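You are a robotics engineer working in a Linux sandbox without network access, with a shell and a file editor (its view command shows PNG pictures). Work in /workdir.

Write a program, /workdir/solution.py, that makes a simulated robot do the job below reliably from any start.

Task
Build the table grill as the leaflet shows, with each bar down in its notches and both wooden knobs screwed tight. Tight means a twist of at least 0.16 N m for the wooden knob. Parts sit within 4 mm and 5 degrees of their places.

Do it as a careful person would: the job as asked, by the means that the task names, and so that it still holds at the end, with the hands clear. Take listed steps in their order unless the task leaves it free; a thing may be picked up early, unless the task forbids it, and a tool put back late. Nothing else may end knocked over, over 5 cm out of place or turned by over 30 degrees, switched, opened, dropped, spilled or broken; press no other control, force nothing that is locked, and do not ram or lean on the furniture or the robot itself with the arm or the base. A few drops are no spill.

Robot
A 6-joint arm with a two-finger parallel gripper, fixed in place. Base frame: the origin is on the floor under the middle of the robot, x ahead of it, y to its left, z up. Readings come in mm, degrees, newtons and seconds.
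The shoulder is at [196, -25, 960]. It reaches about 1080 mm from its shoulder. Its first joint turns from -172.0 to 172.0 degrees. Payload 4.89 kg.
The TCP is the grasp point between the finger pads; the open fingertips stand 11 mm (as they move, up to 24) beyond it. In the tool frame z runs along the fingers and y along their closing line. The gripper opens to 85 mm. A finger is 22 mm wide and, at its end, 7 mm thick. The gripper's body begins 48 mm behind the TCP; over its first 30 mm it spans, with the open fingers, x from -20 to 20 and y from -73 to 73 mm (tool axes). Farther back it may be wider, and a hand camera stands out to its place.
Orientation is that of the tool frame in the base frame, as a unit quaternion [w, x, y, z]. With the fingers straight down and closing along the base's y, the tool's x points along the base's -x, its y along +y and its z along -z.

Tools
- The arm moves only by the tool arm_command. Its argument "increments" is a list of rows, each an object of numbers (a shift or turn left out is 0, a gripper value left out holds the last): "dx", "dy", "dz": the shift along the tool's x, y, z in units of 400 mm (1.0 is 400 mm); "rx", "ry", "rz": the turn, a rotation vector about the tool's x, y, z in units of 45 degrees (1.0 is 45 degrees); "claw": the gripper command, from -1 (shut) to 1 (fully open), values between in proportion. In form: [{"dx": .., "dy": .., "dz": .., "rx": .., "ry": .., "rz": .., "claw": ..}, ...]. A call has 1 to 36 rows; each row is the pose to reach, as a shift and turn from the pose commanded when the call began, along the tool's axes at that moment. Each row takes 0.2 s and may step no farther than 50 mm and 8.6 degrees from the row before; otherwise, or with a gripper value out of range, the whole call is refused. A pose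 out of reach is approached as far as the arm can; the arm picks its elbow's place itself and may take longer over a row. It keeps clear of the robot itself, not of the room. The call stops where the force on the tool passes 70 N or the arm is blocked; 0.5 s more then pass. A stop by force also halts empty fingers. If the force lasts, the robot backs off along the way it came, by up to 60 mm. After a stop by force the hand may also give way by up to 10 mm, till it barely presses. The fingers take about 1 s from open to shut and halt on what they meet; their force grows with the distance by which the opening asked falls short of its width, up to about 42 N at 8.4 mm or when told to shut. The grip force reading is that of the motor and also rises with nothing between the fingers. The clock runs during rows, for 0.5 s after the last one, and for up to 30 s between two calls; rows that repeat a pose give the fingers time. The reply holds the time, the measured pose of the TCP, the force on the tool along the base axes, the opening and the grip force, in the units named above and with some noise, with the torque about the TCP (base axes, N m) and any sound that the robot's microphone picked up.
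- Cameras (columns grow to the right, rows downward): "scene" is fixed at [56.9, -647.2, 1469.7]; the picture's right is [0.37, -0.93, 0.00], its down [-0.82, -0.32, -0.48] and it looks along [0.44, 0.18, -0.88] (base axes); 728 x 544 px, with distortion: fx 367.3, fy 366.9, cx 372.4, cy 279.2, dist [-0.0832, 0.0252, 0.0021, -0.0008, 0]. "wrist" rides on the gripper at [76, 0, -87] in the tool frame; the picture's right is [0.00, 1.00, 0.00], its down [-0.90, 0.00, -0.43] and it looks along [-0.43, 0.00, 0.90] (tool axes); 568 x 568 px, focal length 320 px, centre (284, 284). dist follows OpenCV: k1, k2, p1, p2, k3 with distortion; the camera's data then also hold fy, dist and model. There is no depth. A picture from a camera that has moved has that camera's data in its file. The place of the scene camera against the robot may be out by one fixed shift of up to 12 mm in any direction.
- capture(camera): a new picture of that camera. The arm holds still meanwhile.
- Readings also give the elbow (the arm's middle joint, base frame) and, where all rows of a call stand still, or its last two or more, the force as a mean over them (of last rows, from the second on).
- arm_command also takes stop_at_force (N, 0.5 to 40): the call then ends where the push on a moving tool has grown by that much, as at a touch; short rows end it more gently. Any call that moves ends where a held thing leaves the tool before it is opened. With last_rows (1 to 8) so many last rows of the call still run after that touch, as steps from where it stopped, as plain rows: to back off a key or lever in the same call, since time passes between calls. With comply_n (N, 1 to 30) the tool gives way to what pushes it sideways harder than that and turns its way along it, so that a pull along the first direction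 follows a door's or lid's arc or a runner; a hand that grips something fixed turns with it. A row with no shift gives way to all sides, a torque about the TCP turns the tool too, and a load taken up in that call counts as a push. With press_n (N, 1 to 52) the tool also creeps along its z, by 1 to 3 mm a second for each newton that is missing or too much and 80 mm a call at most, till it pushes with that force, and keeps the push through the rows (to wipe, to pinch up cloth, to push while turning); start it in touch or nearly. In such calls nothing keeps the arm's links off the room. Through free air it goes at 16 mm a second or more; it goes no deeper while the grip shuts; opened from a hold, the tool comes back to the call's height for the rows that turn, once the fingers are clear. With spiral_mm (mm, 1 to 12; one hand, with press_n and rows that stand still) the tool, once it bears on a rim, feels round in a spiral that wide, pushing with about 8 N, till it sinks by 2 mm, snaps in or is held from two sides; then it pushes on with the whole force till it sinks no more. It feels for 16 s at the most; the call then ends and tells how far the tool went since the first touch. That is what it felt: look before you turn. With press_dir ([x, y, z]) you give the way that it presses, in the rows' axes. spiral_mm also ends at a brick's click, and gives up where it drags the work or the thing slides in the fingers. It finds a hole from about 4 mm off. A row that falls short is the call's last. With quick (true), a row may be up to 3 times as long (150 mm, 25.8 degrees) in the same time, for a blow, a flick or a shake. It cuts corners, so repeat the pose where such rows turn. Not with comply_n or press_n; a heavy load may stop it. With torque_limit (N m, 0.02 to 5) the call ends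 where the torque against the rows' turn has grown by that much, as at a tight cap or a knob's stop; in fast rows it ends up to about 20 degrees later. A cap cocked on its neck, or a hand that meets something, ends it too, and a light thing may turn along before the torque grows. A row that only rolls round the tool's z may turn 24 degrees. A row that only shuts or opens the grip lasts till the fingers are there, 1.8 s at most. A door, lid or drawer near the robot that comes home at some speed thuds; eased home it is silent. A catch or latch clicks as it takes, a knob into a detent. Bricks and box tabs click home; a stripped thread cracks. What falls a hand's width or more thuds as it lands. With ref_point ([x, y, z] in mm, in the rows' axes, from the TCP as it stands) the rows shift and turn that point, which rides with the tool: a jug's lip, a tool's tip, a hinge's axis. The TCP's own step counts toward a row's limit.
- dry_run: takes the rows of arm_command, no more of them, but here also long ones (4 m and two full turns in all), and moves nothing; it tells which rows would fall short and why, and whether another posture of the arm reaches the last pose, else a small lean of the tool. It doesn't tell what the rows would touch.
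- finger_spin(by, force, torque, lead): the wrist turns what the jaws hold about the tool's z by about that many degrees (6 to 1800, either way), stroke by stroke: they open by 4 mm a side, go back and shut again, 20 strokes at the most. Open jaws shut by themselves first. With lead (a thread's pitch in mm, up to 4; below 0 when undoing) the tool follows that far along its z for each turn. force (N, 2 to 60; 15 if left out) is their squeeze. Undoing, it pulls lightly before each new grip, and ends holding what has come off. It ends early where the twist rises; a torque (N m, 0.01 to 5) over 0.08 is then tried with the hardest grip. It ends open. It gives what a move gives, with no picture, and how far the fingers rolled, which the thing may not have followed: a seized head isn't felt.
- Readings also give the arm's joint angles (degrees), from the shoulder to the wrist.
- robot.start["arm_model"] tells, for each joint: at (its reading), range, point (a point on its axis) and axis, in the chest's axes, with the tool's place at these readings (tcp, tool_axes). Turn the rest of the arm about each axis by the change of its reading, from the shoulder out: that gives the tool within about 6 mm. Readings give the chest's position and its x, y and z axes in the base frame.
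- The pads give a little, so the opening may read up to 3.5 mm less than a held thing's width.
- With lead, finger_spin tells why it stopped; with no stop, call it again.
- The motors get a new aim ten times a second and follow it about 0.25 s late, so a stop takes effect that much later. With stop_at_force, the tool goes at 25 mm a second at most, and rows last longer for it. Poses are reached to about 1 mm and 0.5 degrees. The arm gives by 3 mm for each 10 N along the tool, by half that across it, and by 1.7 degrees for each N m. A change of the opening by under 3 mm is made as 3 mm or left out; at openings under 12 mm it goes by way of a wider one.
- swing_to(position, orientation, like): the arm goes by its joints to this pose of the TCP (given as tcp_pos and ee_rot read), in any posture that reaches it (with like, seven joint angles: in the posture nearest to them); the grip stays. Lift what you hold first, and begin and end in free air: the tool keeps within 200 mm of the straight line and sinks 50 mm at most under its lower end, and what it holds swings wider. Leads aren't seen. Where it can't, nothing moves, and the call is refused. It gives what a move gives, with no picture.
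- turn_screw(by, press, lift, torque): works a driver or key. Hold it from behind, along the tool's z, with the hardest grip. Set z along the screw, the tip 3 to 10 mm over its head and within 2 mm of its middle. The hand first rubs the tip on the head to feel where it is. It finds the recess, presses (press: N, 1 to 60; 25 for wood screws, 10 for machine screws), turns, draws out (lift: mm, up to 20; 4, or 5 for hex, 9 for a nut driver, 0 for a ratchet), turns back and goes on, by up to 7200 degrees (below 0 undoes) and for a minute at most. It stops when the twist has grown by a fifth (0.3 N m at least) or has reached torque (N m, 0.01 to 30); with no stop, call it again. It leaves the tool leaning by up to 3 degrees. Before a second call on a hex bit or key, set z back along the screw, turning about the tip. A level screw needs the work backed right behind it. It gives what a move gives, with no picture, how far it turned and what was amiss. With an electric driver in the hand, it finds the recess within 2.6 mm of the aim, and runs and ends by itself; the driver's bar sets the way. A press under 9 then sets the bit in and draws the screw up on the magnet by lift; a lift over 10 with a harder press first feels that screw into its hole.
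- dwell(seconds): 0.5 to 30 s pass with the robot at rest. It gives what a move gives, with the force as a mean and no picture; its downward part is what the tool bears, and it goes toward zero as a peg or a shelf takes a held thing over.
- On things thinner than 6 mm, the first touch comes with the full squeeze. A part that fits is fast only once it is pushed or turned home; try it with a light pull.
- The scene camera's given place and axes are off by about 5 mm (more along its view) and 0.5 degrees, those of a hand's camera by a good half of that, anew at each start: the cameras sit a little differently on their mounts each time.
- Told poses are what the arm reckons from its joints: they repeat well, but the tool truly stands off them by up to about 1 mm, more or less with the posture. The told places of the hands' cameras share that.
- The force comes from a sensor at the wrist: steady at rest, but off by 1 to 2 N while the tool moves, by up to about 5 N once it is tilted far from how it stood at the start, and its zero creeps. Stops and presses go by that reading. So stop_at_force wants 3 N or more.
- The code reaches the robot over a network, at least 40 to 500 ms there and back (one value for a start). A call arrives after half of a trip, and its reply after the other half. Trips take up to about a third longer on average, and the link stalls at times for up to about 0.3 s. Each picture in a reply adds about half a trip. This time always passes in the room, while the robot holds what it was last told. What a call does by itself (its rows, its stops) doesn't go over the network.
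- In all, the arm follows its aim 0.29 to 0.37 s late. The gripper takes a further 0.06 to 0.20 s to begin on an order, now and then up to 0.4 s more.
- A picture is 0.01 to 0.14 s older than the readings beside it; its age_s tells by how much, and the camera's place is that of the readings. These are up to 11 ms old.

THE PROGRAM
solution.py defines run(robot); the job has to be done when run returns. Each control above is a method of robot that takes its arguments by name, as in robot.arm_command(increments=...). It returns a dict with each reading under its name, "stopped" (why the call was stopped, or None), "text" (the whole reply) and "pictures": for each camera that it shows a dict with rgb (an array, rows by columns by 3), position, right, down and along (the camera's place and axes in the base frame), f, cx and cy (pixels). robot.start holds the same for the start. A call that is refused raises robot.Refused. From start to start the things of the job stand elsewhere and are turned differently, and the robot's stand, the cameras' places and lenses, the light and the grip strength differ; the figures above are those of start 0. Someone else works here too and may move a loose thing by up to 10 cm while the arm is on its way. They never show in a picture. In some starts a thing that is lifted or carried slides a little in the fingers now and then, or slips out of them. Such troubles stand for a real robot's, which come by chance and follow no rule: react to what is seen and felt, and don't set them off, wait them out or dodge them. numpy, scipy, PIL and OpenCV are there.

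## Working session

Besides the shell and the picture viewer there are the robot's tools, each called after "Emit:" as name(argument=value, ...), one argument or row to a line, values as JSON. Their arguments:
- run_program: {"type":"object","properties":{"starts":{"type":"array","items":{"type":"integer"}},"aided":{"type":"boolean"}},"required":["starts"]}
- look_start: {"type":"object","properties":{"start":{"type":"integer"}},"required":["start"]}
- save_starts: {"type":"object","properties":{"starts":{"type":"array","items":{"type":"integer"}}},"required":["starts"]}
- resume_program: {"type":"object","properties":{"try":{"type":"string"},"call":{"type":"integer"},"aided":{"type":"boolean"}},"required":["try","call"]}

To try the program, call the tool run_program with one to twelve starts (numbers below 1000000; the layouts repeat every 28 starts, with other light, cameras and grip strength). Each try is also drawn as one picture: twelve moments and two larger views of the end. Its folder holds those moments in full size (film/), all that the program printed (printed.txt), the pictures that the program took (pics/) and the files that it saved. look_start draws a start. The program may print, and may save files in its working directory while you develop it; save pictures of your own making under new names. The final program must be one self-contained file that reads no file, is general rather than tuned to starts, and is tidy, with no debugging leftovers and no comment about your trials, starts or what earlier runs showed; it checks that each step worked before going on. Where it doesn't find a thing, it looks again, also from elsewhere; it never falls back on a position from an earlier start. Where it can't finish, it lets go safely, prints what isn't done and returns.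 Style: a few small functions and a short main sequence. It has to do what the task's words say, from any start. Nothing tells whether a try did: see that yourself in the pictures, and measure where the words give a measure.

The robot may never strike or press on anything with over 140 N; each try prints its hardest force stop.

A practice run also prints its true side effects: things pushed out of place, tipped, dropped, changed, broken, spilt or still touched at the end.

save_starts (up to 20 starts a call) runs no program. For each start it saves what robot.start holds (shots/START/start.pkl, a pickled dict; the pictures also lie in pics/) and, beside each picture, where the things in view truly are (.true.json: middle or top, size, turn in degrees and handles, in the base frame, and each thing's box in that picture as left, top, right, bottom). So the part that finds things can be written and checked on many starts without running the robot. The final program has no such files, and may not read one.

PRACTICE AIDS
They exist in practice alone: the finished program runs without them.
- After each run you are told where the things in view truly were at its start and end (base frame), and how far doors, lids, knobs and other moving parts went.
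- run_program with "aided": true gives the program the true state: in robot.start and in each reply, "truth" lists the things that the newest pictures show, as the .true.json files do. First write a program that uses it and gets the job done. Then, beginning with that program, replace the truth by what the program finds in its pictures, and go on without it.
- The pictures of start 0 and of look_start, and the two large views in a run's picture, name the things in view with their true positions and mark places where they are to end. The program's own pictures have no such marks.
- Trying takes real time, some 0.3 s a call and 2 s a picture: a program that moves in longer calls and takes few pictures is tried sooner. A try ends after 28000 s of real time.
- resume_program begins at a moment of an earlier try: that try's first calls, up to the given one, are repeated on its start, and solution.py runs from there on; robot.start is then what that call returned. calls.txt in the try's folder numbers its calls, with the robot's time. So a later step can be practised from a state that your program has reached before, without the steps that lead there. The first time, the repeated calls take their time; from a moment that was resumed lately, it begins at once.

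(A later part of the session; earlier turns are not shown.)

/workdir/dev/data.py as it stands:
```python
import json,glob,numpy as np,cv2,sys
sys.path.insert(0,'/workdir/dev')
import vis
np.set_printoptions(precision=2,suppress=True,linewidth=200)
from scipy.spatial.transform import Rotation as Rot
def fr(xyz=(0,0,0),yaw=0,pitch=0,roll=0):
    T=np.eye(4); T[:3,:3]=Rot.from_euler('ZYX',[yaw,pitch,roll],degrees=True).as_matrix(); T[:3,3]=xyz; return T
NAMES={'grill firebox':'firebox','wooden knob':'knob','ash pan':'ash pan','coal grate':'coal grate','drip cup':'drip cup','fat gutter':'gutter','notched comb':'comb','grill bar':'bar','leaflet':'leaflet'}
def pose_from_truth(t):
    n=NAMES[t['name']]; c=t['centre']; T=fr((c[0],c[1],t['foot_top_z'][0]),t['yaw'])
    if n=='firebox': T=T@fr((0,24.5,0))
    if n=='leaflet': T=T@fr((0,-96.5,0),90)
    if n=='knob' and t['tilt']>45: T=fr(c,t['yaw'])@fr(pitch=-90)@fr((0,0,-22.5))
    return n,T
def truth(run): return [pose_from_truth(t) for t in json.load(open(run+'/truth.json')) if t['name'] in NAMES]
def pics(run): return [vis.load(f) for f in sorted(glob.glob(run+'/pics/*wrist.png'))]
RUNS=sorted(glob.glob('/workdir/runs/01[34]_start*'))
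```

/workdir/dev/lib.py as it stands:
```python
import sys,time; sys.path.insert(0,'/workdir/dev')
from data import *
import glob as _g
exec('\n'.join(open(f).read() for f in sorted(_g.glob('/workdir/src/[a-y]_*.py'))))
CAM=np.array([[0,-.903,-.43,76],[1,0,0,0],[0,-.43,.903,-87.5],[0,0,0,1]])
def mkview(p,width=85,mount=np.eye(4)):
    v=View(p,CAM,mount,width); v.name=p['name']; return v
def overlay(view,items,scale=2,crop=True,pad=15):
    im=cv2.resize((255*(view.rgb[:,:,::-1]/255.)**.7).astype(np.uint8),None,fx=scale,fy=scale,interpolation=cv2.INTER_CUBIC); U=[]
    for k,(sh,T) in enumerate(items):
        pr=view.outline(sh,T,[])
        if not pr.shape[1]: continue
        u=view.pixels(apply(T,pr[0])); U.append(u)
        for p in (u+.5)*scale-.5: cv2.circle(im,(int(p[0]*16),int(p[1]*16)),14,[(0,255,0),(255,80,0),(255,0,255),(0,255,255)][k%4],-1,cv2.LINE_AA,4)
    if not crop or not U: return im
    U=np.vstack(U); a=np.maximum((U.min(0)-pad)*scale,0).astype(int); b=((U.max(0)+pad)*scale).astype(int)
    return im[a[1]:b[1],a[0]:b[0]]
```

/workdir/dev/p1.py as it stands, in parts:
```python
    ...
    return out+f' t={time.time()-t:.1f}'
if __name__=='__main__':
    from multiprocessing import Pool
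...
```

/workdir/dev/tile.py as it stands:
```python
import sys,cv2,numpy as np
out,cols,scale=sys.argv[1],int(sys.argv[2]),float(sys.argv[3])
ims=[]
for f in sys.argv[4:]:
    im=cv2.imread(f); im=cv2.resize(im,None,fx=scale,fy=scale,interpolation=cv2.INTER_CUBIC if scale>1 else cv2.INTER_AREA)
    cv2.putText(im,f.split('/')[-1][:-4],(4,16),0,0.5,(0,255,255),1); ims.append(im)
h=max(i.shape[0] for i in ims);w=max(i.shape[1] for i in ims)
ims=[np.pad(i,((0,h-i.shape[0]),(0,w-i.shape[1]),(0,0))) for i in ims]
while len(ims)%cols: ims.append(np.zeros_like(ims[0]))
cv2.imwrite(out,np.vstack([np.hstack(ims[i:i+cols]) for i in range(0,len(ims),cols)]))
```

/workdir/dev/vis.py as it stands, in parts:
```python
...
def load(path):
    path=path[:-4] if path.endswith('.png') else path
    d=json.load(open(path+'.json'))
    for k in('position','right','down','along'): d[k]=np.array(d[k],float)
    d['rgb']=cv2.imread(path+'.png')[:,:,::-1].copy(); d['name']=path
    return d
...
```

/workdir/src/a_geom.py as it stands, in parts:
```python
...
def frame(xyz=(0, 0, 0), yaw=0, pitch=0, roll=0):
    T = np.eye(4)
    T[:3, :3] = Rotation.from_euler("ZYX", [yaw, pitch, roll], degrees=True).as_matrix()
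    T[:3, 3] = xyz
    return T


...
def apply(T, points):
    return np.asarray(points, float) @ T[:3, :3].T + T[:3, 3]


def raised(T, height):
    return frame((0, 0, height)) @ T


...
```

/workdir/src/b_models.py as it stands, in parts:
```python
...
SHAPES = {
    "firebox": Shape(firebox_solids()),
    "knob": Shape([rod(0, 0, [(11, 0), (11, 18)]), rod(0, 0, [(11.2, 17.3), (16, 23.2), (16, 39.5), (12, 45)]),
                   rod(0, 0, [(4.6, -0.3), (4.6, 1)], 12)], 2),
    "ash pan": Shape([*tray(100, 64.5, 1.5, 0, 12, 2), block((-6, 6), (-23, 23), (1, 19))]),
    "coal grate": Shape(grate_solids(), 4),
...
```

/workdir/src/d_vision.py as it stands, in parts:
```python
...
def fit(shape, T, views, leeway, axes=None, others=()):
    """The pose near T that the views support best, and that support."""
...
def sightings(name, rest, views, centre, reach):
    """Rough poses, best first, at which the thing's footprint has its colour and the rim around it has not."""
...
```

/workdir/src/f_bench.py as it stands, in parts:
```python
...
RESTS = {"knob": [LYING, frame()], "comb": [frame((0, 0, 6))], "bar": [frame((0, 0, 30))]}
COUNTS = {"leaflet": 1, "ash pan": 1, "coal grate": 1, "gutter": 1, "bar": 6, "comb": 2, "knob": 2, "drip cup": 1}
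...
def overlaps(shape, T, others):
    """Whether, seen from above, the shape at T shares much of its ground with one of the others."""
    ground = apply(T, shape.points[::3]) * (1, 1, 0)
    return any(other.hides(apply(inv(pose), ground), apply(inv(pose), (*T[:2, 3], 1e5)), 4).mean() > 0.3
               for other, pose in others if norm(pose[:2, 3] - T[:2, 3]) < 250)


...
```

Emit:
run_program(
  starts=[0,1,4,5,6,10,12,16,18,20,22,26],
  aided=true,
)

```text
start 0: the program ran to its end; ended at 50 s after 28 calls; force stops 0; side effects: none; picture: runs/016_start0/film.png
truly, at the start (base frame, mm): grill firebox middle [802.0, -349.0, 793.0], turned -122.0 degrees; ash pan middle [959.0, -25.0, 759.0], turned -107.0 degrees; coal grate middle [1116.0, -149.0, 760.0], turned 52.0 degrees; notched comb middle [638.0, -214.0, 781.0], turned -142.0 degrees; notched comb middle [662.0, -244.0, 781.0], turned -142.0 degrees; grill bar middle [654.0, -610.0, 791.0], turned -135.0 degrees; grill bar middle [627.0, -637.0, 791.0], turned -135.0 degrees; grill bar middle [601.0, -664.0, 791.0], turned -135.0 degrees; grill bar middle [574.0, -691.0, 791.0], turned -135.0 degrees; grill bar middle [547.0, -718.0, 791.0], turned -135.0 degrees; grill bar middle [520.0, -745.0, 791.0], turned -135.0 degrees; drip cup middle [506.0, -425.0, 765.0], turned -46.0 degrees; fat gutter middle [399.0, -425.0, 759.0], turned -139.0 degrees; wooden knob middle [501.0, -311.0, 766.0], turned 128.0 degrees; wooden knob middle [417.0, -604.0, 766.0], turned -41.0 degrees
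truly, at the end (base frame, mm): grill firebox middle [802.0, -349.0, 793.0], turned -122.0 degrees; ash pan middle [959.0, -25.0, 759.0], turned -107.0 degrees; coal grate middle [1116.0, -149.0, 760.0], turned 52.0 degrees; notched comb middle [638.0, -214.0, 781.0], turned -142.0 degrees; notched comb middle [662.0, -244.0, 781.0], turned -142.0 degrees; grill bar middle [654.0, -610.0, 791.0], turned -135.0 degrees; grill bar middle [627.0, -637.0, 791.0], turned -135.0 degrees; grill bar middle [601.0, -664.0, 791.0], turned -135.0 degrees; grill bar middle [574.0, -691.0, 791.0], turned -135.0 degrees; grill bar middle [547.0, -718.0, 791.0], turned -135.0 degrees; grill bar middle [520.0, -745.0, 791.0], turned -135.0 degrees; drip cup middle [506.0, -425.0, 765.0], turned -46.0 degrees; fat gutter middle [399.0, -425.0, 759.0], turned -139.0 degrees; wooden knob middle [501.0, -311.0, 766.0], turned 128.0 degrees; wooden knob middle [417.0, -604.0, 766.0], turned -41.0 degrees

start 1: the program ran to its end; ended at 44 s after 26 calls; force stops 0; side effects: none; picture: runs/016_start1/film.png
truly, at the start (base frame, mm): grill firebox middle [877.0, 42.0, 793.0], turned 84.0 degrees; ash pan middle [736.0, 490.0, 759.0], turned 63.0 degrees; coal grate middle [1000.0, 471.0, 760.0], turned -143.0 degrees; notched comb middle [652.0, 114.0, 781.0], turned -88.0 degrees; notched comb middle [690.0, 115.0, 781.0], turned -88.0 degrees; grill bar middle [880.0, -195.0, 791.0], turned -93.0 degrees; grill bar middle [878.0, -233.0, 791.0], turned -93.0 degrees; grill bar middle [876.0, -271.0, 791.0], turned -93.0 degrees; grill bar middle [874.0, -309.0, 791.0], turned -93.0 degrees; grill bar middle [872.0, -347.0, 791.0], turned -93.0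 degrees; grill bar middle [870.0, -385.0, 791.0], turned -93.0 degrees; drip cup middle [741.0, -229.0, 765.0], turned -104.0 degrees; fat gutter middle [659.0, -217.0, 759.0], turned 88.0 degrees; wooden knob middle [796.0, -458.0, 766.0], turned -7.0 degrees; wooden knob middle [713.0, -394.0, 766.0], turned -172.0 degrees; comb stand middle [671.0, 114.0, 758.0], turned -88.0 degrees
truly, at the end (base frame, mm): grill firebox middle [877.0, 42.0, 793.0], turned 84.0 degrees; ash pan middle [736.0, 490.0, 759.0], turned 63.0 degrees; coal grate middle [1000.0, 471.0, 760.0], turned -143.0 degrees; notched comb middle [652.0, 114.0, 781.0], turned -88.0 degrees; notched comb middle [690.0, 115.0, 781.0], turned -88.0 degrees; grill bar middle [880.0, -195.0, 791.0], turned -93.0 degrees; grill bar middle [878.0, -233.0, 791.0], turned -93.0 degrees; grill bar middle [876.0, -271.0, 791.0], turned -93.0 degrees; grill bar middle [874.0, -309.0, 791.0], turned -93.0 degrees; grill bar middle [872.0, -347.0, 791.0], turned -93.0 degrees; grill bar middle [870.0, -385.0, 791.0], turned -93.0 degrees; drip cup middle [741.0, -229.0, 765.0], turned -104.0 degrees; fat gutter middle [659.0, -217.0, 759.0], turned 88.0 degrees; wooden knob middle [796.0, -458.0, 766.0], turned -7.0 degrees; wooden knob middle [713.0, -394.0, 766.0], turned -172.0 degrees

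start 4: the program ran to its end; ended at 44 s after 26 calls; force stops 0; side effects: none; picture: runs/016_start4/film.png
truly, at the start (base frame, mm): grill firebox middle [771.0, 219.0, 793.0], turned 76.0 degrees; ash pan middle [607.0, 540.0, 759.0], turned -89.0 degrees; coal grate middle [823.0, 543.0, 760.0], turned -165.0 degrees; notched comb middle [546.0, 277.0, 781.0], turned -105.0 degrees; notched comb middle [583.0, 267.0, 781.0], turned -105.0 degrees; grill bar middle [792.0, -33.0, 791.0], turned -85.0 degrees; grill bar middle [795.0, -70.0, 791.0], turned -85.0 degrees; grill bar middle [798.0, -108.0, 791.0], turned -85.0 degrees; grill bar middle [801.0, -146.0, 791.0], turned -85.0 degrees; grill bar middle [805.0, -184.0, 791.0], turned -85.0 degrees; grill bar middle [808.0, -222.0, 791.0], turned -85.0 degrees; drip cup middle [594.0, -140.0, 765.0], turned 176.0 degrees; fat gutter middle [524.0, -59.0, 759.0], turned 84.0 degrees; wooden knob middle [604.0, -38.0, 766.0], turned -138.0 degrees; wooden knob middle [599.0, -213.0, 766.0], turned 131.0 degrees; bar rack middle [800.0, -127.0, 775.0], turned -85.0 degrees
truly, at the end (base frame, mm): grill firebox middle [771.0, 219.0, 793.0], turned 76.0 degrees; ash pan middle [607.0, 540.0, 759.0], turned -89.0 degrees; coal grate middle [823.0, 543.0, 760.0], turned -165.0 degrees; notched comb middle [546.0, 277.0, 781.0], turned -105.0 degrees; notched comb middle [583.0, 267.0, 781.0], turned -105.0 degrees; grill bar middle [792.0, -33.0, 791.0], turned -85.0 degrees; grill bar middle [795.0, -70.0, 791.0], turned -85.0 degrees; grill bar middle [798.0, -108.0, 791.0], turned -85.0 degrees; grill bar middle [801.0, -146.0, 791.0], turned -85.0 degrees; grill bar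 middle [805.0, -184.0, 791.0], turned -85.0 degrees; grill bar middle [808.0, -222.0, 791.0], turned -85.0 degrees; drip cup middle [594.0, -140.0, 765.0], turned 176.0 degrees; fat gutter middle [524.0, -59.0, 759.0], turned 84.0 degrees; wooden knob middle [604.0, -38.0, 766.0], turned -138.0 degrees; wooden knob middle [599.0, -213.0, 766.0], turned 131.0 degrees

start 5: the program ran to its end; ended at 52 s after 26 calls; force stops 0; side effects: none; picture: runs/016_start5/film.png
truly, at the start (base frame, mm): grill firebox middle [789.0, 195.0, 793.0], turned -91.0 degrees; ash pan middle [704.0, 575.0, 759.0], turned 78.0 degrees; coal grate middle [896.0, 568.0, 760.0], turned -75.0 degrees; notched comb middle [597.0, 247.0, 781.0], turned -77.0 degrees; notched comb middle [634.0, 255.0, 781.0], turned -77.0 degrees; grill bar middle [908.0, -69.0, 791.0], turned -93.0 degrees; grill bar middle [906.0, -107.0, 791.0], turned -93.0 degrees; grill bar middle [904.0, -145.0, 791.0], turned -93.0 degrees; grill bar middle [902.0, -183.0, 791.0], turned -93.0 degrees; grill bar middle [900.0, -221.0, 791.0], turned -93.0 degrees; grill bar middle [899.0, -259.0, 791.0], turned -93.0 degrees; drip cup middle [926.0, 99.0, 765.0], turned 86.0 degrees; fat gutter middle [629.0, -63.0, 759.0], turned -108.0 degrees; wooden knob middle [596.0, -244.0, 766.0], turned 130.0 degrees; wooden knob middle [680.0, -219.0, 766.0], turned 161.0 degrees
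truly, at the end (base frame, mm): grill firebox middle [789.0, 195.0, 793.0], turned -91.0 degrees; ash pan middle [704.0, 575.0, 759.0], turned 78.0 degrees; coal grate middle [896.0, 568.0, 760.0], turned -75.0 degrees; notched comb middle [597.0, 247.0, 781.0], turned -77.0 degrees; notched comb middle [634.0, 255.0, 781.0], turned -77.0 degrees; fat gutter middle [629.0, -63.0, 759.0], turned -108.0 degrees

start 6: the program ran to its end; ended at 46 s after 26 calls; force stops 0; side effects: none; picture: runs/016_start6/film.png
truly, at the start (base frame, mm): grill firebox middle [832.0, 201.0, 793.0], turned -79.0 degrees; ash pan middle [642.0, 584.0, 759.0], turned -65.0 degrees; coal grate middle [886.0, 563.0, 760.0], turned 16.0 degrees; notched comb middle [603.0, 231.0, 781.0], turned -100.0 degrees; notched comb middle [641.0, 224.0, 781.0], turned -100.0 degrees; grill bar middle [810.0, -35.0, 791.0], turned -90.0 degrees; grill bar middle [810.0, -73.0, 791.0], turned -90.0 degrees; grill bar middle [810.0, -111.0, 791.0], turned -90.0 degrees; grill bar middle [810.0, -149.0, 791.0], turned -90.0 degrees; grill bar middle [810.0, -187.0, 791.0], turned -90.0 degrees; grill bar middle [810.0, -225.0, 791.0], turned -90.0 degrees; drip cup middle [649.0, 7.0, 765.0], turned 149.0 degrees; fat gutter middle [590.0, -120.0, 759.0], turned -86.0 degrees; wooden knob middle [662.0, -130.0, 772.0], turned -108.0 degrees; wooden knob middle [713.0, -345.0, 766.0], turned 19.0 degrees; comb stand middle [622.0, 227.0, 758.0], turned -100.0 degrees
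truly, at the end (base frame, mm): grill firebox middle [832.0, 201.0, 793.0], turned -79.0 degrees; ash pan middle [642.0, 584.0, 759.0], turned -65.0 degrees; coal grate middle [886.0, 563.0, 760.0], turned 16.0 degrees; notched comb middle [603.0, 231.0, 781.0], turned -100.0 degrees; notched comb middle [641.0, 224.0, 781.0], turned -100.0 degrees; grill bar middle [810.0, -35.0, 791.0], turned -90.0 degrees; grill bar middle [810.0, -73.0, 791.0], turned -90.0 degrees; grill bar middle [810.0, -111.0, 791.0], turned -90.0 degrees; grill bar middle [810.0, -149.0, 791.0], turned -90.0 degrees; grill bar middle [810.0, -187.0, 791.0], turned -90.0 degrees; grill bar middle [810.0, -225.0, 791.0], turned -90.0 degrees; drip cup middle [649.0, 7.0, 765.0], turned 149.0 degrees; fat gutter middle [590.0, -120.0, 759.0], turned -86.0 degrees; wooden knob middle [662.0, -130.0, 772.0], turned -108.0 degrees; wooden knob middle [713.0, -345.0, 766.0], turned 19.0 degrees

start 10: the program ran to its end; ended at 44 s after 26 calls; force stops 0; side effects: none; picture: runs/016_start10/film.png
truly, at the start (base frame, mm): grill firebox middle [731.0, 100.0, 793.0], turned -90.0 degrees; ash pan middle [618.0, 436.0, 759.0], turned 122.0 degrees; coal grate middle [834.0, 425.0, 760.0], turned -76.0 degrees; notched comb middle [530.0, 166.0, 781.0], turned -83.0 degrees; notched comb middle [568.0, 170.0, 781.0], turned -83.0 degrees; grill bar middle [758.0, -126.0, 791.0], turned -92.0 degrees; grill bar middle [757.0, -164.0, 791.0], turned -92.0 degrees; grill bar middle [756.0, -202.0, 791.0], turned -92.0 degrees; grill bar middle [755.0, -240.0, 791.0], turned -92.0 degrees; grill bar middle [753.0, -278.0, 791.0], turned -92.0 degrees; grill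 bar middle [752.0, -316.0, 791.0], turned -92.0 degrees; drip cup middle [560.0, -19.0, 765.0], turned -170.0 degrees; fat gutter middle [553.0, -234.0, 759.0], turned 87.0 degrees; wooden knob middle [907.0, -313.0, 766.0], turned 136.0 degrees; wooden knob middle [619.0, -129.0, 766.0], turned 63.0 degrees; comb stand middle [549.0, 168.0, 758.0], turned -83.0 degrees
truly, at the end (base frame, mm): grill firebox middle [731.0, 100.0, 793.0], turned -90.0 degrees; ash pan middle [618.0, 436.0, 759.0], turned 122.0 degrees; coal grate middle [834.0, 425.0, 760.0], turned -76.0 degrees; notched comb middle [530.0, 166.0, 781.0], turned -83.0 degrees; notched comb middle [568.0, 170.0, 781.0], turned -83.0 degrees; grill bar middle [758.0, -126.0, 791.0], turned -92.0 degrees; grill bar middle [757.0, -164.0, 791.0], turned -92.0 degrees; grill bar middle [756.0, -202.0, 791.0], turned -92.0 degrees; grill bar middle [755.0, -240.0, 791.0], turned -92.0 degrees; grill bar middle [753.0, -278.0, 791.0], turned -92.0 degrees; grill bar middle [752.0, -316.0, 791.0], turned -92.0 degrees; drip cup middle [560.0, -19.0, 765.0], turned -170.0 degrees; fat gutter middle [553.0, -234.0, 759.0], turned 87.0 degrees; wooden knob middle [907.0, -313.0, 766.0], turned 136.0 degrees; wooden knob middle [619.0, -129.0, 766.0], turned 63.0 degrees

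start 12: the program ran to its end; ended at 43 s after 26 calls; force stops 0; side effects: none; picture: runs/016_start12/film.png
truly, at the start (base frame, mm): grill firebox middle [715.0, 209.0, 793.0], turned -87.0 degrees; ash pan middle [603.0, 598.0, 759.0], turned 102.0 degrees; coal grate middle [864.0, 537.0, 760.0], turned 157.0 degrees; notched comb middle [522.0, 154.0, 781.0], turned -87.0 degrees; notched comb middle [560.0, 155.0, 781.0], turned -87.0 degrees; grill bar middle [840.0, -72.0, 791.0], turned -94.0 degrees; grill bar middle [837.0, -110.0, 791.0], turned -94.0 degrees; grill bar middle [834.0, -148.0, 791.0], turned -94.0 degrees; grill bar middle [831.0, -186.0, 791.0], turned -94.0 degrees; grill bar middle [829.0, -224.0, 791.0], turned -94.0 degrees; grill bar middle [826.0, -262.0, 791.0], turned -94.0 degrees; drip cup middle [863.0, 119.0, 765.0], turned 139.0 degrees; fat gutter middle [527.0, -126.0, 759.0], turned -83.0 degrees; wooden knob middle [683.0, -105.0, 766.0], turned -37.0 degrees; wooden knob middle [654.0, -226.0, 766.0], turned -126.0 degrees; comb stand middle [541.0, 154.0, 758.0], turned -87.0 degrees
truly, at the end (base frame, mm): grill firebox middle [715.0, 209.0, 793.0], turned -87.0 degrees; ash pan middle [603.0, 598.0, 759.0], turned 102.0 degrees; coal grate middle [864.0, 537.0, 760.0], turned 157.0 degrees; notched comb middle [522.0, 154.0, 781.0], turned -87.0 degrees; notched comb middle [560.0, 155.0, 781.0], turned -87.0 degrees; fat gutter middle [527.0, -126.0, 759.0], turned -83.0 degrees

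start 16: the program ran to its end; ended at 50 s after 26 calls; force stops 0; side effects: none; picture: runs/016_start16/film.png
truly, at the start (base frame, mm): grill firebox middle [930.0, 167.0, 793.0], turned -85.0 degrees; ash pan middle [741.0, 457.0, 759.0], turned -90.0 degrees; coal grate middle [960.0, 488.0, 760.0], turned 25.0 degrees; notched comb middle [735.0, 158.0, 781.0], turned -76.0 degrees; notched comb middle [771.0, 167.0, 781.0], turned -76.0 degrees; grill bar middle [908.0, -82.0, 791.0], turned -92.0 degrees; grill bar middle [907.0, -120.0, 791.0], turned -92.0 degrees; grill bar middle [906.0, -158.0, 791.0], turned -92.0 degrees; grill bar middle [905.0, -196.0, 791.0], turned -92.0 degrees; grill bar middle [904.0, -234.0, 791.0], turned -92.0 degrees; grill bar middle [903.0, -272.0, 791.0], turned -92.0 degrees; drip cup middle [675.0, -125.0, 765.0], turned -34.0 degrees; fat gutter middle [1003.0, -403.0, 759.0], turned -3.0 degrees; wooden knob middle [709.0, -55.0, 766.0], turned -152.0 degrees; wooden knob middle [713.0, -241.0, 766.0], turned -135.0 degrees
truly, at the end (base frame, mm): grill firebox middle [930.0, 167.0, 793.0], turned -85.0 degrees; ash pan middle [741.0, 457.0, 759.0], turned -90.0 degrees; coal grate middle [960.0, 488.0, 760.0], turned 25.0 degrees; notched comb middle [735.0, 158.0, 781.0], turned -76.0 degrees; notched comb middle [771.0, 167.0, 781.0], turned -76.0 degrees; grill bar middle [908.0, -82.0, 791.0], turned -92.0 degrees; grill bar middle [907.0, -120.0, 791.0], turned -92.0 degrees; grill bar middle [906.0, -158.0, 791.0], turned -92.0 degrees; grill bar middle [905.0, -196.0, 791.0], turned -92.0 degrees; grill bar middle [904.0, -234.0, 791.0], turned -92.0 degrees; grill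 bar middle [903.0, -272.0, 791.0], turned -92.0 degrees; drip cup middle [675.0, -125.0, 765.0], turned -34.0 degrees; fat gutter middle [1003.0, -403.0, 759.0], turned -3.0 degrees; wooden knob middle [709.0, -55.0, 766.0], turned -152.0 degrees; wooden knob middle [713.0, -241.0, 766.0], turned -135.0 degrees

start 18: the program ran to its end; ended at 51 s after 26 calls; force stops 0; side effects: none; picture: runs/016_start18/film.png
truly, at the start (base frame, mm): grill firebox middle [946.0, 160.0, 793.0], turned -101.0 degrees; ash pan middle [726.0, 498.0, 759.0], turned -85.0 degrees; coal grate middle [955.0, 520.0, 760.0], turned 123.0 degrees; notched comb middle [697.0, 145.0, 781.0], turned -106.0 degrees; notched comb middle [733.0, 135.0, 781.0], turned -106.0 degrees; grill bar middle [918.0, -74.0, 791.0], turned -90.0 degrees; grill bar middle [918.0, -112.0, 791.0], turned -90.0 degrees; grill bar middle [918.0, -150.0, 791.0], turned -90.0 degrees; grill bar middle [918.0, -188.0, 791.0], turned -90.0 degrees; grill bar middle [918.0, -226.0, 791.0], turned -90.0 degrees; grill bar middle [918.0, -264.0, 791.0], turned -90.0 degrees; drip cup middle [766.0, -53.0, 765.0], turned -84.0 degrees; fat gutter middle [677.0, -126.0, 759.0], turned -87.0 degrees; wooden knob middle [771.0, -125.0, 766.0], turned -54.0 degrees; wooden knob middle [765.0, -234.0, 766.0], turned 87.0 degrees; comb stand middle [715.0, 140.0, 758.0], turned -106.0 degrees
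truly, at the end (base frame, mm): grill firebox middle [946.0, 160.0, 793.0], turned -101.0 degrees; ash pan middle [726.0, 498.0, 759.0], turned -85.0 degrees; coal grate middle [955.0, 520.0, 760.0], turned 123.0 degrees; notched comb middle [697.0, 145.0, 781.0], turned -106.0 degrees; notched comb middle [733.0, 135.0, 781.0], turned -106.0 degrees; grill bar middle [918.0, -74.0, 791.0], turned -90.0 degrees; grill bar middle [918.0, -112.0, 791.0], turned -90.0 degrees; grill bar middle [918.0, -150.0, 791.0], turned -90.0 degrees; grill bar middle [918.0, -188.0, 791.0], turned -90.0 degrees; grill bar middle [918.0, -226.0, 791.0], turned -90.0 degrees; grill bar middle [918.0, -264.0, 791.0], turned -90.0 degrees; drip cup middle [766.0, -53.0, 765.0], turned -84.0 degrees; fat gutter middle [677.0, -126.0, 759.0], turned -87.0 degrees; wooden knob middle [771.0, -125.0, 766.0], turned -54.0 degrees; wooden knob middle [765.0, -234.0, 766.0], turned 87.0 degrees

start 20: the program ran to its end; ended at 43 s after 26 calls; force stops 0; side effects: none; picture: runs/016_start20/film.png
truly, at the start (base frame, mm): grill firebox middle [741.0, 56.0, 793.0], turned -87.0 degrees; ash pan middle [587.0, 361.0, 759.0], turned 81.0 degrees; coal grate middle [809.0, 382.0, 760.0], turned -61.0 degrees; notched comb middle [537.0, -7.0, 781.0], turned -79.0 degrees; notched comb middle [574.0, 1.0, 781.0], turned -79.0 degrees; grill bar middle [791.0, -175.0, 791.0], turned -83.0 degrees; grill bar middle [796.0, -213.0, 791.0], turned -83.0 degrees; grill bar middle [801.0, -251.0, 791.0], turned -83.0 degrees; grill bar middle [805.0, -288.0, 791.0], turned -83.0 degrees; grill bar middle [810.0, -326.0, 791.0], turned -83.0 degrees; grill bar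 middle [815.0, -364.0, 791.0], turned -83.0 degrees; drip cup middle [614.0, -188.0, 765.0], turned -165.0 degrees; fat gutter middle [630.0, -344.0, 759.0], turned -70.0 degrees; wooden knob middle [699.0, -503.0, 766.0], turned 90.0 degrees; wooden knob middle [553.0, -174.0, 766.0], turned 109.0 degrees; comb stand middle [556.0, -3.0, 758.0], turned -79.0 degrees
truly, at the end (base frame, mm): grill firebox middle [741.0, 56.0, 793.0], turned -87.0 degrees; ash pan middle [587.0, 361.0, 759.0], turned 81.0 degrees; coal grate middle [809.0, 382.0, 760.0], turned -61.0 degrees; notched comb middle [537.0, -7.0, 781.0], turned -79.0 degrees; notched comb middle [574.0, 1.0, 781.0], turned -79.0 degrees; grill bar middle [791.0, -175.0, 791.0], turned -83.0 degrees; grill bar middle [796.0, -213.0, 791.0], turned -83.0 degrees; grill bar middle [801.0, -251.0, 791.0], turned -83.0 degrees; grill bar middle [805.0, -288.0, 791.0], turned -83.0 degrees; grill bar middle [810.0, -326.0, 791.0], turned -83.0 degrees; grill bar middle [815.0, -364.0, 791.0], turned -83.0 degrees; drip cup middle [614.0, -188.0, 765.0], turned -165.0 degrees; fat gutter middle [630.0, -344.0, 759.0], turned -70.0 degrees; wooden knob middle [699.0, -503.0, 766.0], turned 90.0 degrees; wooden knob middle [553.0, -174.0, 766.0], turned 109.0 degrees

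start 22: the program ran to its end; ended at 49 s after 26 calls; force stops 0; side effects: none; picture: runs/016_start22/film.png
truly, at the start (base frame, mm): grill firebox middle [854.0, 249.0, 793.0], turned -99.0 degrees; ash pan middle [649.0, 634.0, 759.0], turned 98.0 degrees; coal grate middle [910.0, 633.0, 760.0], turned 165.0 degrees; notched comb middle [604.0, 239.0, 781.0], turned -102.0 degrees; notched comb middle [641.0, 231.0, 781.0], turned -102.0 degrees; grill bar middle [806.0, 9.0, 791.0], turned -85.0 degrees; grill bar middle [809.0, -29.0, 791.0], turned -85.0 degrees; grill bar middle [813.0, -67.0, 791.0], turned -85.0 degrees; grill bar middle [816.0, -105.0, 791.0], turned -85.0 degrees; grill bar middle [819.0, -143.0, 791.0], turned -85.0 degrees; grill bar middle [822.0, -181.0, 791.0], turned -85.0 degrees; drip cup middle [659.0, 29.0, 765.0], turned -18.0 degrees; fat gutter middle [592.0, -94.0, 759.0], turned -92.0 degrees; wooden knob middle [645.0, -49.0, 772.0], turned -88.0 degrees; wooden knob middle [874.0, -307.0, 766.0], turned 8.0 degrees; bar rack middle [814.0, -86.0, 775.0], turned -85.0 degrees
truly, at the end (base frame, mm): grill firebox middle [854.0, 249.0, 793.0], turned -99.0 degrees; ash pan middle [649.0, 634.0, 759.0], turned 98.0 degrees; coal grate middle [910.0, 633.0, 760.0], turned 165.0 degrees; notched comb middle [604.0, 239.0, 781.0], turned -102.0 degrees; notched comb middle [641.0, 231.0, 781.0], turned -102.0 degrees; grill bar middle [806.0, 9.0, 791.0], turned -85.0 degrees; drip cup middle [659.0, 29.0, 765.0], turned -18.0 degrees; fat gutter middle [592.0, -94.0, 759.0], turned -92.0 degrees; wooden knob middle [645.0, -49.0, 772.0], turned -88.0 degrees

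start 26: the program crashed; ended at 32 s after 11 calls; force stops 0; side effects: none; picture: runs/016_start26/film.png
truly, at the start (base frame, mm): grill firebox middle [912.0, 174.0, 793.0], turned 91.0 degrees; ash pan middle [676.0, 412.0, 759.0], turned 76.0 degrees; coal grate middle [913.0, 549.0, 760.0], turned 145.0 degrees; notched comb middle [653.0, 115.0, 781.0], turned -74.0 degrees; notched comb middle [689.0, 125.0, 781.0], turned -74.0 degrees; grill bar middle [839.0, -100.0, 791.0], turned -79.0 degrees; grill bar middle [846.0, -138.0, 791.0], turned -79.0 degrees; grill bar middle [854.0, -175.0, 791.0], turned -79.0 degrees; grill bar middle [861.0, -212.0, 791.0], turned -79.0 degrees; grill bar middle [868.0, -250.0, 791.0], turned -79.0 degrees; grill bar middle [875.0, -287.0, 791.0], turned -79.0 degrees; drip cup middle [696.0, -140.0, 765.0], turned 106.0 degrees; fat gutter middle [615.0, -208.0, 759.0], turned -90.0 degrees; wooden knob middle [769.0, 18.0, 766.0], turned -81.0 degrees; wooden knob middle [690.0, -261.0, 766.0], turned 21.0 degrees; bar rack middle [857.0, -194.0, 775.0], turned -79.0 degrees
truly, at the end (base frame, mm): grill firebox middle [912.0, 174.0, 793.0], turned 91.0 degrees; ash pan middle [676.0, 412.0, 759.0], turned 76.0 degrees; coal grate middle [913.0, 549.0, 760.0], turned 145.0 degrees; notched comb middle [653.0, 115.0, 781.0], turned -74.0 degrees; notched comb middle [689.0, 125.0, 781.0], turned -74.0 degrees; grill bar middle [839.0, -100.0, 791.0], turned -79.0 degrees; grill bar middle [846.0, -138.0, 791.0], turned -79.0 degrees; grill bar middle [854.0, -175.0, 791.0], turned -79.0 degrees; grill bar middle [861.0, -212.0, 791.0], turned -79.0 degrees; grill bar middle [868.0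, -250.0, 791.0], turned -79.0 degrees; grill bar middle [875.0, -287.0, 791.0], turned -79.0 degrees; drip cup middle [696.0, -140.0, 765.0], turned 106.0 degrees; fat gutter middle [615.0, -208.0, 759.0], turned -90.0 degrees; wooden knob middle [769.0, 18.0, 766.0], turned -81.0 degrees; wooden knob middle [690.0, -261.0, 766.0], turned 21.0 degrees
Traceback (most recent call last):
  File "solution.py", line 740, in run
    find_firebox(b); survey(b)
    ~~~~~~~~~~~~^^^
  File "solution.py", line 709, in find_firebox
    raise Mishap("the firebox wasn't found")
<run_path>.Mishap: the firebox wasn't found
```

```bash
cd /workdir; cat > dev/v5.py <<'E'
from lib import *
import pickle,os
for run in sorted(glob.glob(sys.argv[1])):
    if not os.path.exists(run+'/found.pkl'): print(run,'none'); continue
    F=pickle.load(open(run+'/found.pkl','rb')); tr=truth(run); out=f"{run[5:]} lev {F['level']:.1f} "
    for name in ['firebox',*COUNTS]:
        sh=SHAPES[name]; c0=sh.middle
        got=[T for n,T in F['things'] if n==name]; true=[T for n,T in tr if n==name]
        d=[min([norm(apply(T,c0)-apply(B,c0)) for B in true],default=-1) for T in got]
        out+=f"| {name[:4]} "+','.join('%.0f'%x for x in d)+('' if len(got)==COUNTS.get(name,1) else ' MISSING')
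    print(out)
E
python3 dev/v5.py 'runs/016_*'; cat runs/016_start26/calls.txt | cut -c1-150; ls runs/016_start26/pics; python3 dev/tile.py dev/t.png 3 0.7 runs/016_start26/pics/*wrist.png
```

```text
016_start0 lev 750.0 | fire 2| leaf 2| ash  2| coal 1| gutt 2| bar 1,1,1,2,2,1| comb 1,2| knob 1,1| drip 1
016_start1 lev 750.9 | fire 2| leaf 4| ash  3| coal 2| gutt 2| bar 2,2,2,2,2,2| comb 2,2| knob 2,2| drip 2
016_start10 lev 750.1 | fire 1| leaf 2| ash  0| coal 1| gutt 2| bar 1,1,1,1,1,1| comb 1,1| knob 2,2| drip 2
016_start12 lev 749.9 | fire 1| leaf 1| ash  1| coal 2| gutt 1| bar 2,2,2,1,2,1| comb 0,736| knob 2,2| drip 3
016_start16 lev 750.8 | fire 2| leaf -1| ash  2| coal 3| gutt 3| bar 3,2,2,2,3,3| comb 2 MISSING| knob 3,2| drip 2
016_start18 lev 748.8 | fire 1| leaf -1| ash  1| coal 1| gutt 1| bar 1,1,1,1,1,1| comb 1,1| knob 2,2| drip 1
016_start20 lev 749.9 | fire 0| leaf 4| ash  3| coal 1| gutt 1| bar 1,2,2,1,1,1| comb 2,2| knob 1,1| drip 1
016_start22 lev 750.7 | fire 1| leaf 3| ash  2| coal 2| gutt 1| bar 1,1,1,1,1,1| comb 2,1| knob 1,1| drip 1
runs/016_start26 none
016_start4 lev 749.7 | fire 2| leaf 3| ash  2| coal 2| gutt 1| bar 1,2,2,1,1,2| comb 1,1| knob 1,1| drip 1
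016_start5 lev 749.6 | fire 1| leaf 2| ash  0| coal 1| gutt 1| bar 1,1,1,1,1,1| comb 1,1| knob 1,1| drip 2
016_start6 lev 750.7 | fire 1| leaf  MISSING| ash  1| coal 2| gutt 1| bar 1,1,1,1,1,2| comb 1,1| knob 1,1| drip 1
1 2.2 s arm_command
2 2.3 s capture
3 7.0 s arm_command
4 7.0 s capture
5 13.0 s arm_command
6 13.1 s capture
7 21.4 s arm_command
8 21.5 s capture
9 30.3 s arm_command
10 32.1 s arm_command
11 32.2 s capture
000_scene.json
000_scene.png
000_wrist.json
000_wrist.png
002_wrist.json
002_wrist.png
005_wrist.json
005_wrist.png
008_wrist.json
008_wrist.png
011_wrist.json
011_wrist.png
015_wrist.json
015_wrist.png
```

View /workdir/dev/t.png

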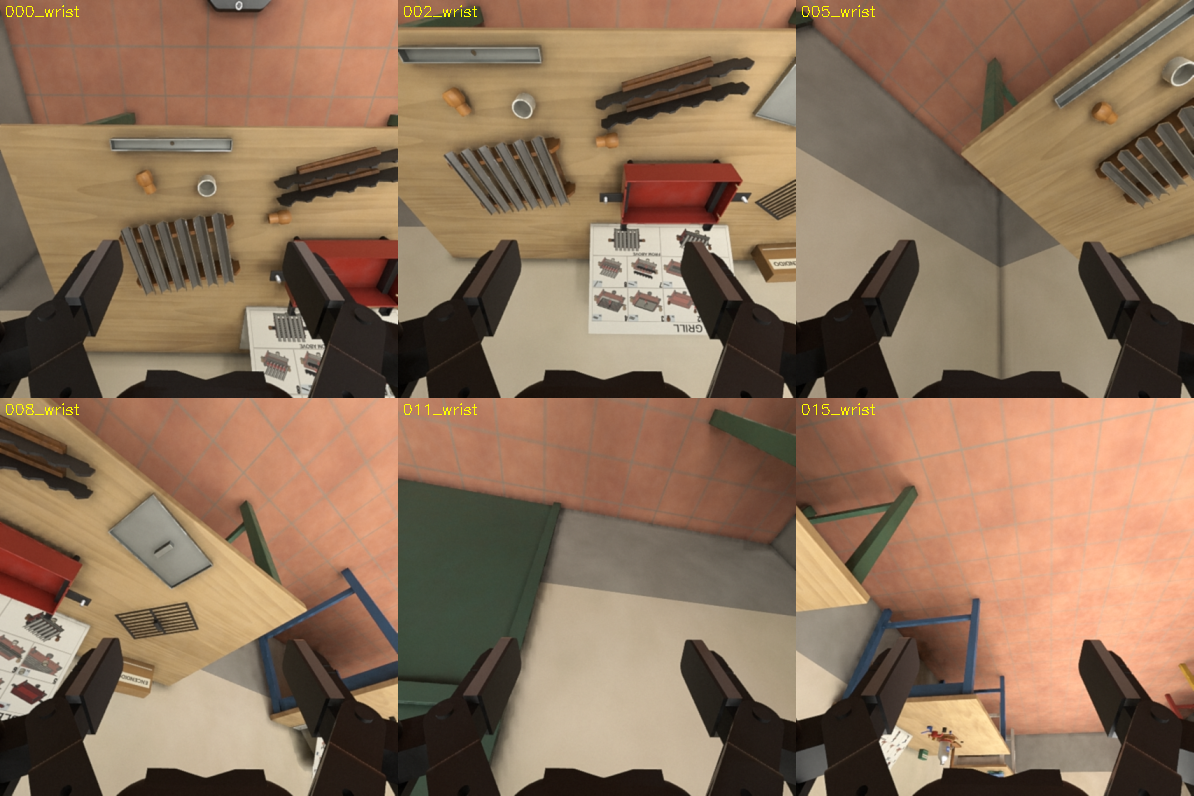

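```bash
cd /workdir; export OMP_NUM_THREADS=1 OPENBLAS_NUM_THREADS=1; cat > dev/v3.py <<'E'
from lib import *
import pickle,os
def job(run):
    F=pickle.load(open(run+'/found.pkl','rb'))
    V=[mkview(p,mount=F['mount']) for p in pics(run)[-8:]]; tr=truth(run); out=[]
    B=F['things'][0][1]; order=['firebox',*COUNTS]
    for name in sys.argv[1:]:
        known=[(SHAPES[n],T) for n,T in tr if order.index(n)<order.index(name)]
        t=time.time(); sh=SHAPES[name]; c0=sh.middle; res=[]
        for rest in RESTS.get(name,[frame()]):
          C=[s for s in sightings(name,raised(rest,F['level']),V,B[:3,3],800) if not overlaps(sh,s[0],known)][:COUNTS[name]+5]
          for T,s in C:
            Tf,e=fit(sh,T,V,{"leaflet": (25, 25, 0, 0, 0, 6), "knob": (10, 10, 0, 0, 0, 25), "comb": (20, 20, 0, 0, 0, 4)}.get(name,(12,12,0,0,0,4)))
            d=[(norm(apply(Tf,c0)-apply(B_,c0)),norm(apply(T,c0)-apply(B_,c0))) for n,B_ in tr if n==name]; d=min(d) if d else (999,999)
            res.append(f"{s*100:.0f}/{e*100:.0f}"+(f"({d[1]:.0f}>{d[0]:.0f})" if d[0]<40 else ''))
        out.append(f"{name[:4]:4} {run[14:]:3} {time.time()-t:.0f}s "+' '.join(res))
    return out
from multiprocessing import Pool
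if __name__=='__main__':
    R=Pool(2).map(job,[r for r in sorted(glob.glob('runs/016_*')) if os.path.exists(r+'/found.pkl')])
    for k in range(len(sys.argv)-1):
        for r in R: print(r[k])
E
python3 dev/v3.py comb leaflet knob "drip cup" "coal grate"; python3 dev/tile.py dev/t.png 4 0.6 $(ls runs/016_start12/pics/*wrist.png | tail -8)
```

```text
comb 0   2s 44/56(14>1) 36/55(14>2) 34/37 34/37 29/42 27/0 26/15
comb 1   2s 47/54(12>2) 37/54(18>2) 31/32 31/32 30/4 29/6 27/22
comb 10  2s 60/61(8>1) 45/55(15>1) 28/9 27/21 27/8 27/38 26/18
comb 12  2s 57/58(13>0) 50/40(15>4) 38/47 36/41 36/41 25/5 24/24
comb 16  2s 35/47 34/15 31/58(7>2) 30/58(8>3) 30/31 29/12 27/7
comb 18  2s 45/61(12>1) 43/39 42/41 29/54(14>1) 28/4 27/8 25/24
comb 20  2s 54/58(13>2) 42/49(10>2) 29/7 29/21 26/25 26/22 26/9
comb 22  2s 48/60(7>2) 41/59(13>1) 36/35 32/36 31/24 31/26 30/24
comb 4   2s 52/58(8>1) 44/53(12>1) 38/46 38/45 38/45 27/13 26/22
comb 5   2s 44/58(8>1) 34/55(10>1) 32/35 30/32 28/5 25/37 25/24
comb 6   2s 57/58(8>1) 49/53(10>1) 39/38 33/40 32/39 26/22 26/9
leaf 0   2s 54/27(4>2) 53/83(4>2) 49/8 49/13 49/0 48/5
leaf 1   2s 52/85(2>4) 52/31(5>2) 51/29 51/55 50/15 49/41(47>14)
leaf 10  2s 52/63(5>2) 52/13(4>15) 46/27 46/53 46/17 46/13
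leaf 12  2s 50/62(5>1) 50/16(5>24) 49/6 49/16 48/10 48/15
leaf 16  2s 58/25 53/80 53/24 51/10 51/19 50/5
leaf 18  2s 54/28 54/17 52/16 52/78 46/36 46/13
leaf 20  2s 56/16 56/0 51/69(2>4) 51/17(3>5) 48/24 48/23
leaf 22  2s 53/73(4>2) 52/30(4>3) 48/11 48/11 47/10 47/10
leaf 4   2s 53/72(1>3) 53/22(2>34) 51/23 51/39 50/31 50/0
leaf 5   2s 60/8 60/13 52/79(3>2) 52/30(4>27) 52/19 52/58
leaf 6   2s 57/0 56/41 56/11 56/39 52/77(4>2) 52/27(4>25)
knob 0   2s 76/54(2>1) 68/51(3>1) 50/18 49/23 47/40 47/30 40/12 60/24(11>14) 51/25(15>16) 45/25 40/11 39/14 38/20 37/22
knob 1   2s 74/66(3>2) 73/61(3>2) 49/17 49/25 49/24 43/25 39/22 62/23(12>13) 61/10(10>12) 56/23(13>19) 47/16(15>11) 44/18 41/24 39/9
knob 10  2s 81/52(2>2) 66/54(2>2) 49/31 41/28 34/6 29/14 23/22 56/22(8>9) 50/28(11>14) 40/23 36/21 34/1 32/24 30/14
knob 12  2s 75/60(1>2) 74/58(1>2) 42/18 41/13 39/15 39/17 36/10 65/19(11>13) 58/20(9>15) 43/16 37/21 37/18 32/11 32/13
knob 16  2s 74/69(4>3) 68/66(2>2) 39/44 30/14 26/23 19/-2 18/-13 62/22(12>15) 53/16(14>17) 38/29 33/26 29/26 23/9 18/-5
knob 18  2s 75/64(1>2) 74/62(2>2) 45/47 44/28 40/12 38/12 35/38 66/25(10>16) 61/24(10>14) 44/26 41/35 38/-1 37/-2 36/3
knob 20  2s 79/56(1>1) 69/63(2>1) 42/25 29/14 23/19 22/10 21/10 73/36(11>15) 58/23(13>12) 31/23 31/18 30/13 26/8 26/5
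knob 22  2s 74/70(3>1) 53/34 53/26(7>6) 44/23 38/15 36/9 36/10 61/70(1>1) 60/16(8>9) 56/24(16>15) 51/31 41/9 37/21 34/2
knob 4   2s 72/60(1>1) 71/57(2>1) 42/22 42/18 41/11 39/15 38/14 64/38(13>15) 53/19(10>16) 41/16 38/25 37/25 36/18 35/12
knob 5   2s 77/55(1>1) 71/61(2>1) 58/35 45/17 44/25 41/9 41/12 58/31 57/29(12>15) 56/32(13>16) 44/21 40/11 39/7 39/17
knob 6   2s 78/57(1>1) 57/34 41/35(7>9) 37/15 35/14 35/12 35/13 62/32(10>16) 52/29 49/65(2>1) 39/12 35/19 34/34 33/12
drip 0   1s 81/81(3>1) 67/44 62/30 54/24 53/28 51/14
drip 1   1s 81/84(2>2) 61/32 52/33 50/20 49/15 48/25
drip 10  1s 77/77(4>2) 52/13 49/26 49/23 47/14 45/12
drip 12  1s 70/73(7>3) 63/28 59/25 55/20 47/19 47/1
drip 16  1s 81/84(3>2) 55/19 48/28 48/1 47/20 46/25
drip 18  1s 77/84(3>1) 54/13 49/7 47/1 47/30 46/18
drip 20  1s 80/82(3>1) 49/19 48/10 45/27 43/14 42/9
drip 22  1s 81/82(5>1) 47/4 47/0 46/16 46/23 45/22
drip 4   1s 77/78(2>1) 62/25 59/24 55/21 48/15 47/1
drip 5   1s 73/76(7>2) 62/23 54/21 54/16 50/0 48/15
drip 6   1s 83/77(4>1) 63/22 60/23 59/24 53/17 48/27
coal 0   3s 33/76(3>1) 21/10 19/5 19/5 18/-3 18/-2
coal 1   3s 29/78(2>2) 17/-1 16/4 16/6 16/30 16/5
coal 10  5s 39/76(1>1) 32/76(15>1) 31/76(16>1) 27/62(31>16) 27/54(31>31) 25/58(24>6)
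coal 12  4s 37/74(3>2) 29/74(14>2) 26/63(35>17) 18/2 18/17 18/2
coal 16  3s 37/78(5>3) 27/65(31>15) 21/26 19/3 18/4 18/4
coal 18  3s 26/77(3>1) 23/8 23/8 22/6 19/13 16/6
coal 20  4s 45/79(3>1) 29/59(28>9) 23/38 20/33 17/15 17/5
coal 22  4s 48/77(2>2) 40/77(16>2) 38/77(15>2) 34/64(32>16) 32/65(31>15) 28/54(47>32)
coal 4   4s 41/75(1>2) 34/75(16>2) 29/55(30>29) 27/62(32>17) 24/47 22/53(47>33)
coal 5   4s 43/76(1>1) 35/76(16>1) 35/76(15>1) 30/64(30>15) 28/54(31>32) 24/55(46>30)
coal 6   3s 29/78(3>2) 25/78(14>2) 21/65(29>14) 19/4 18/7 18/7
```

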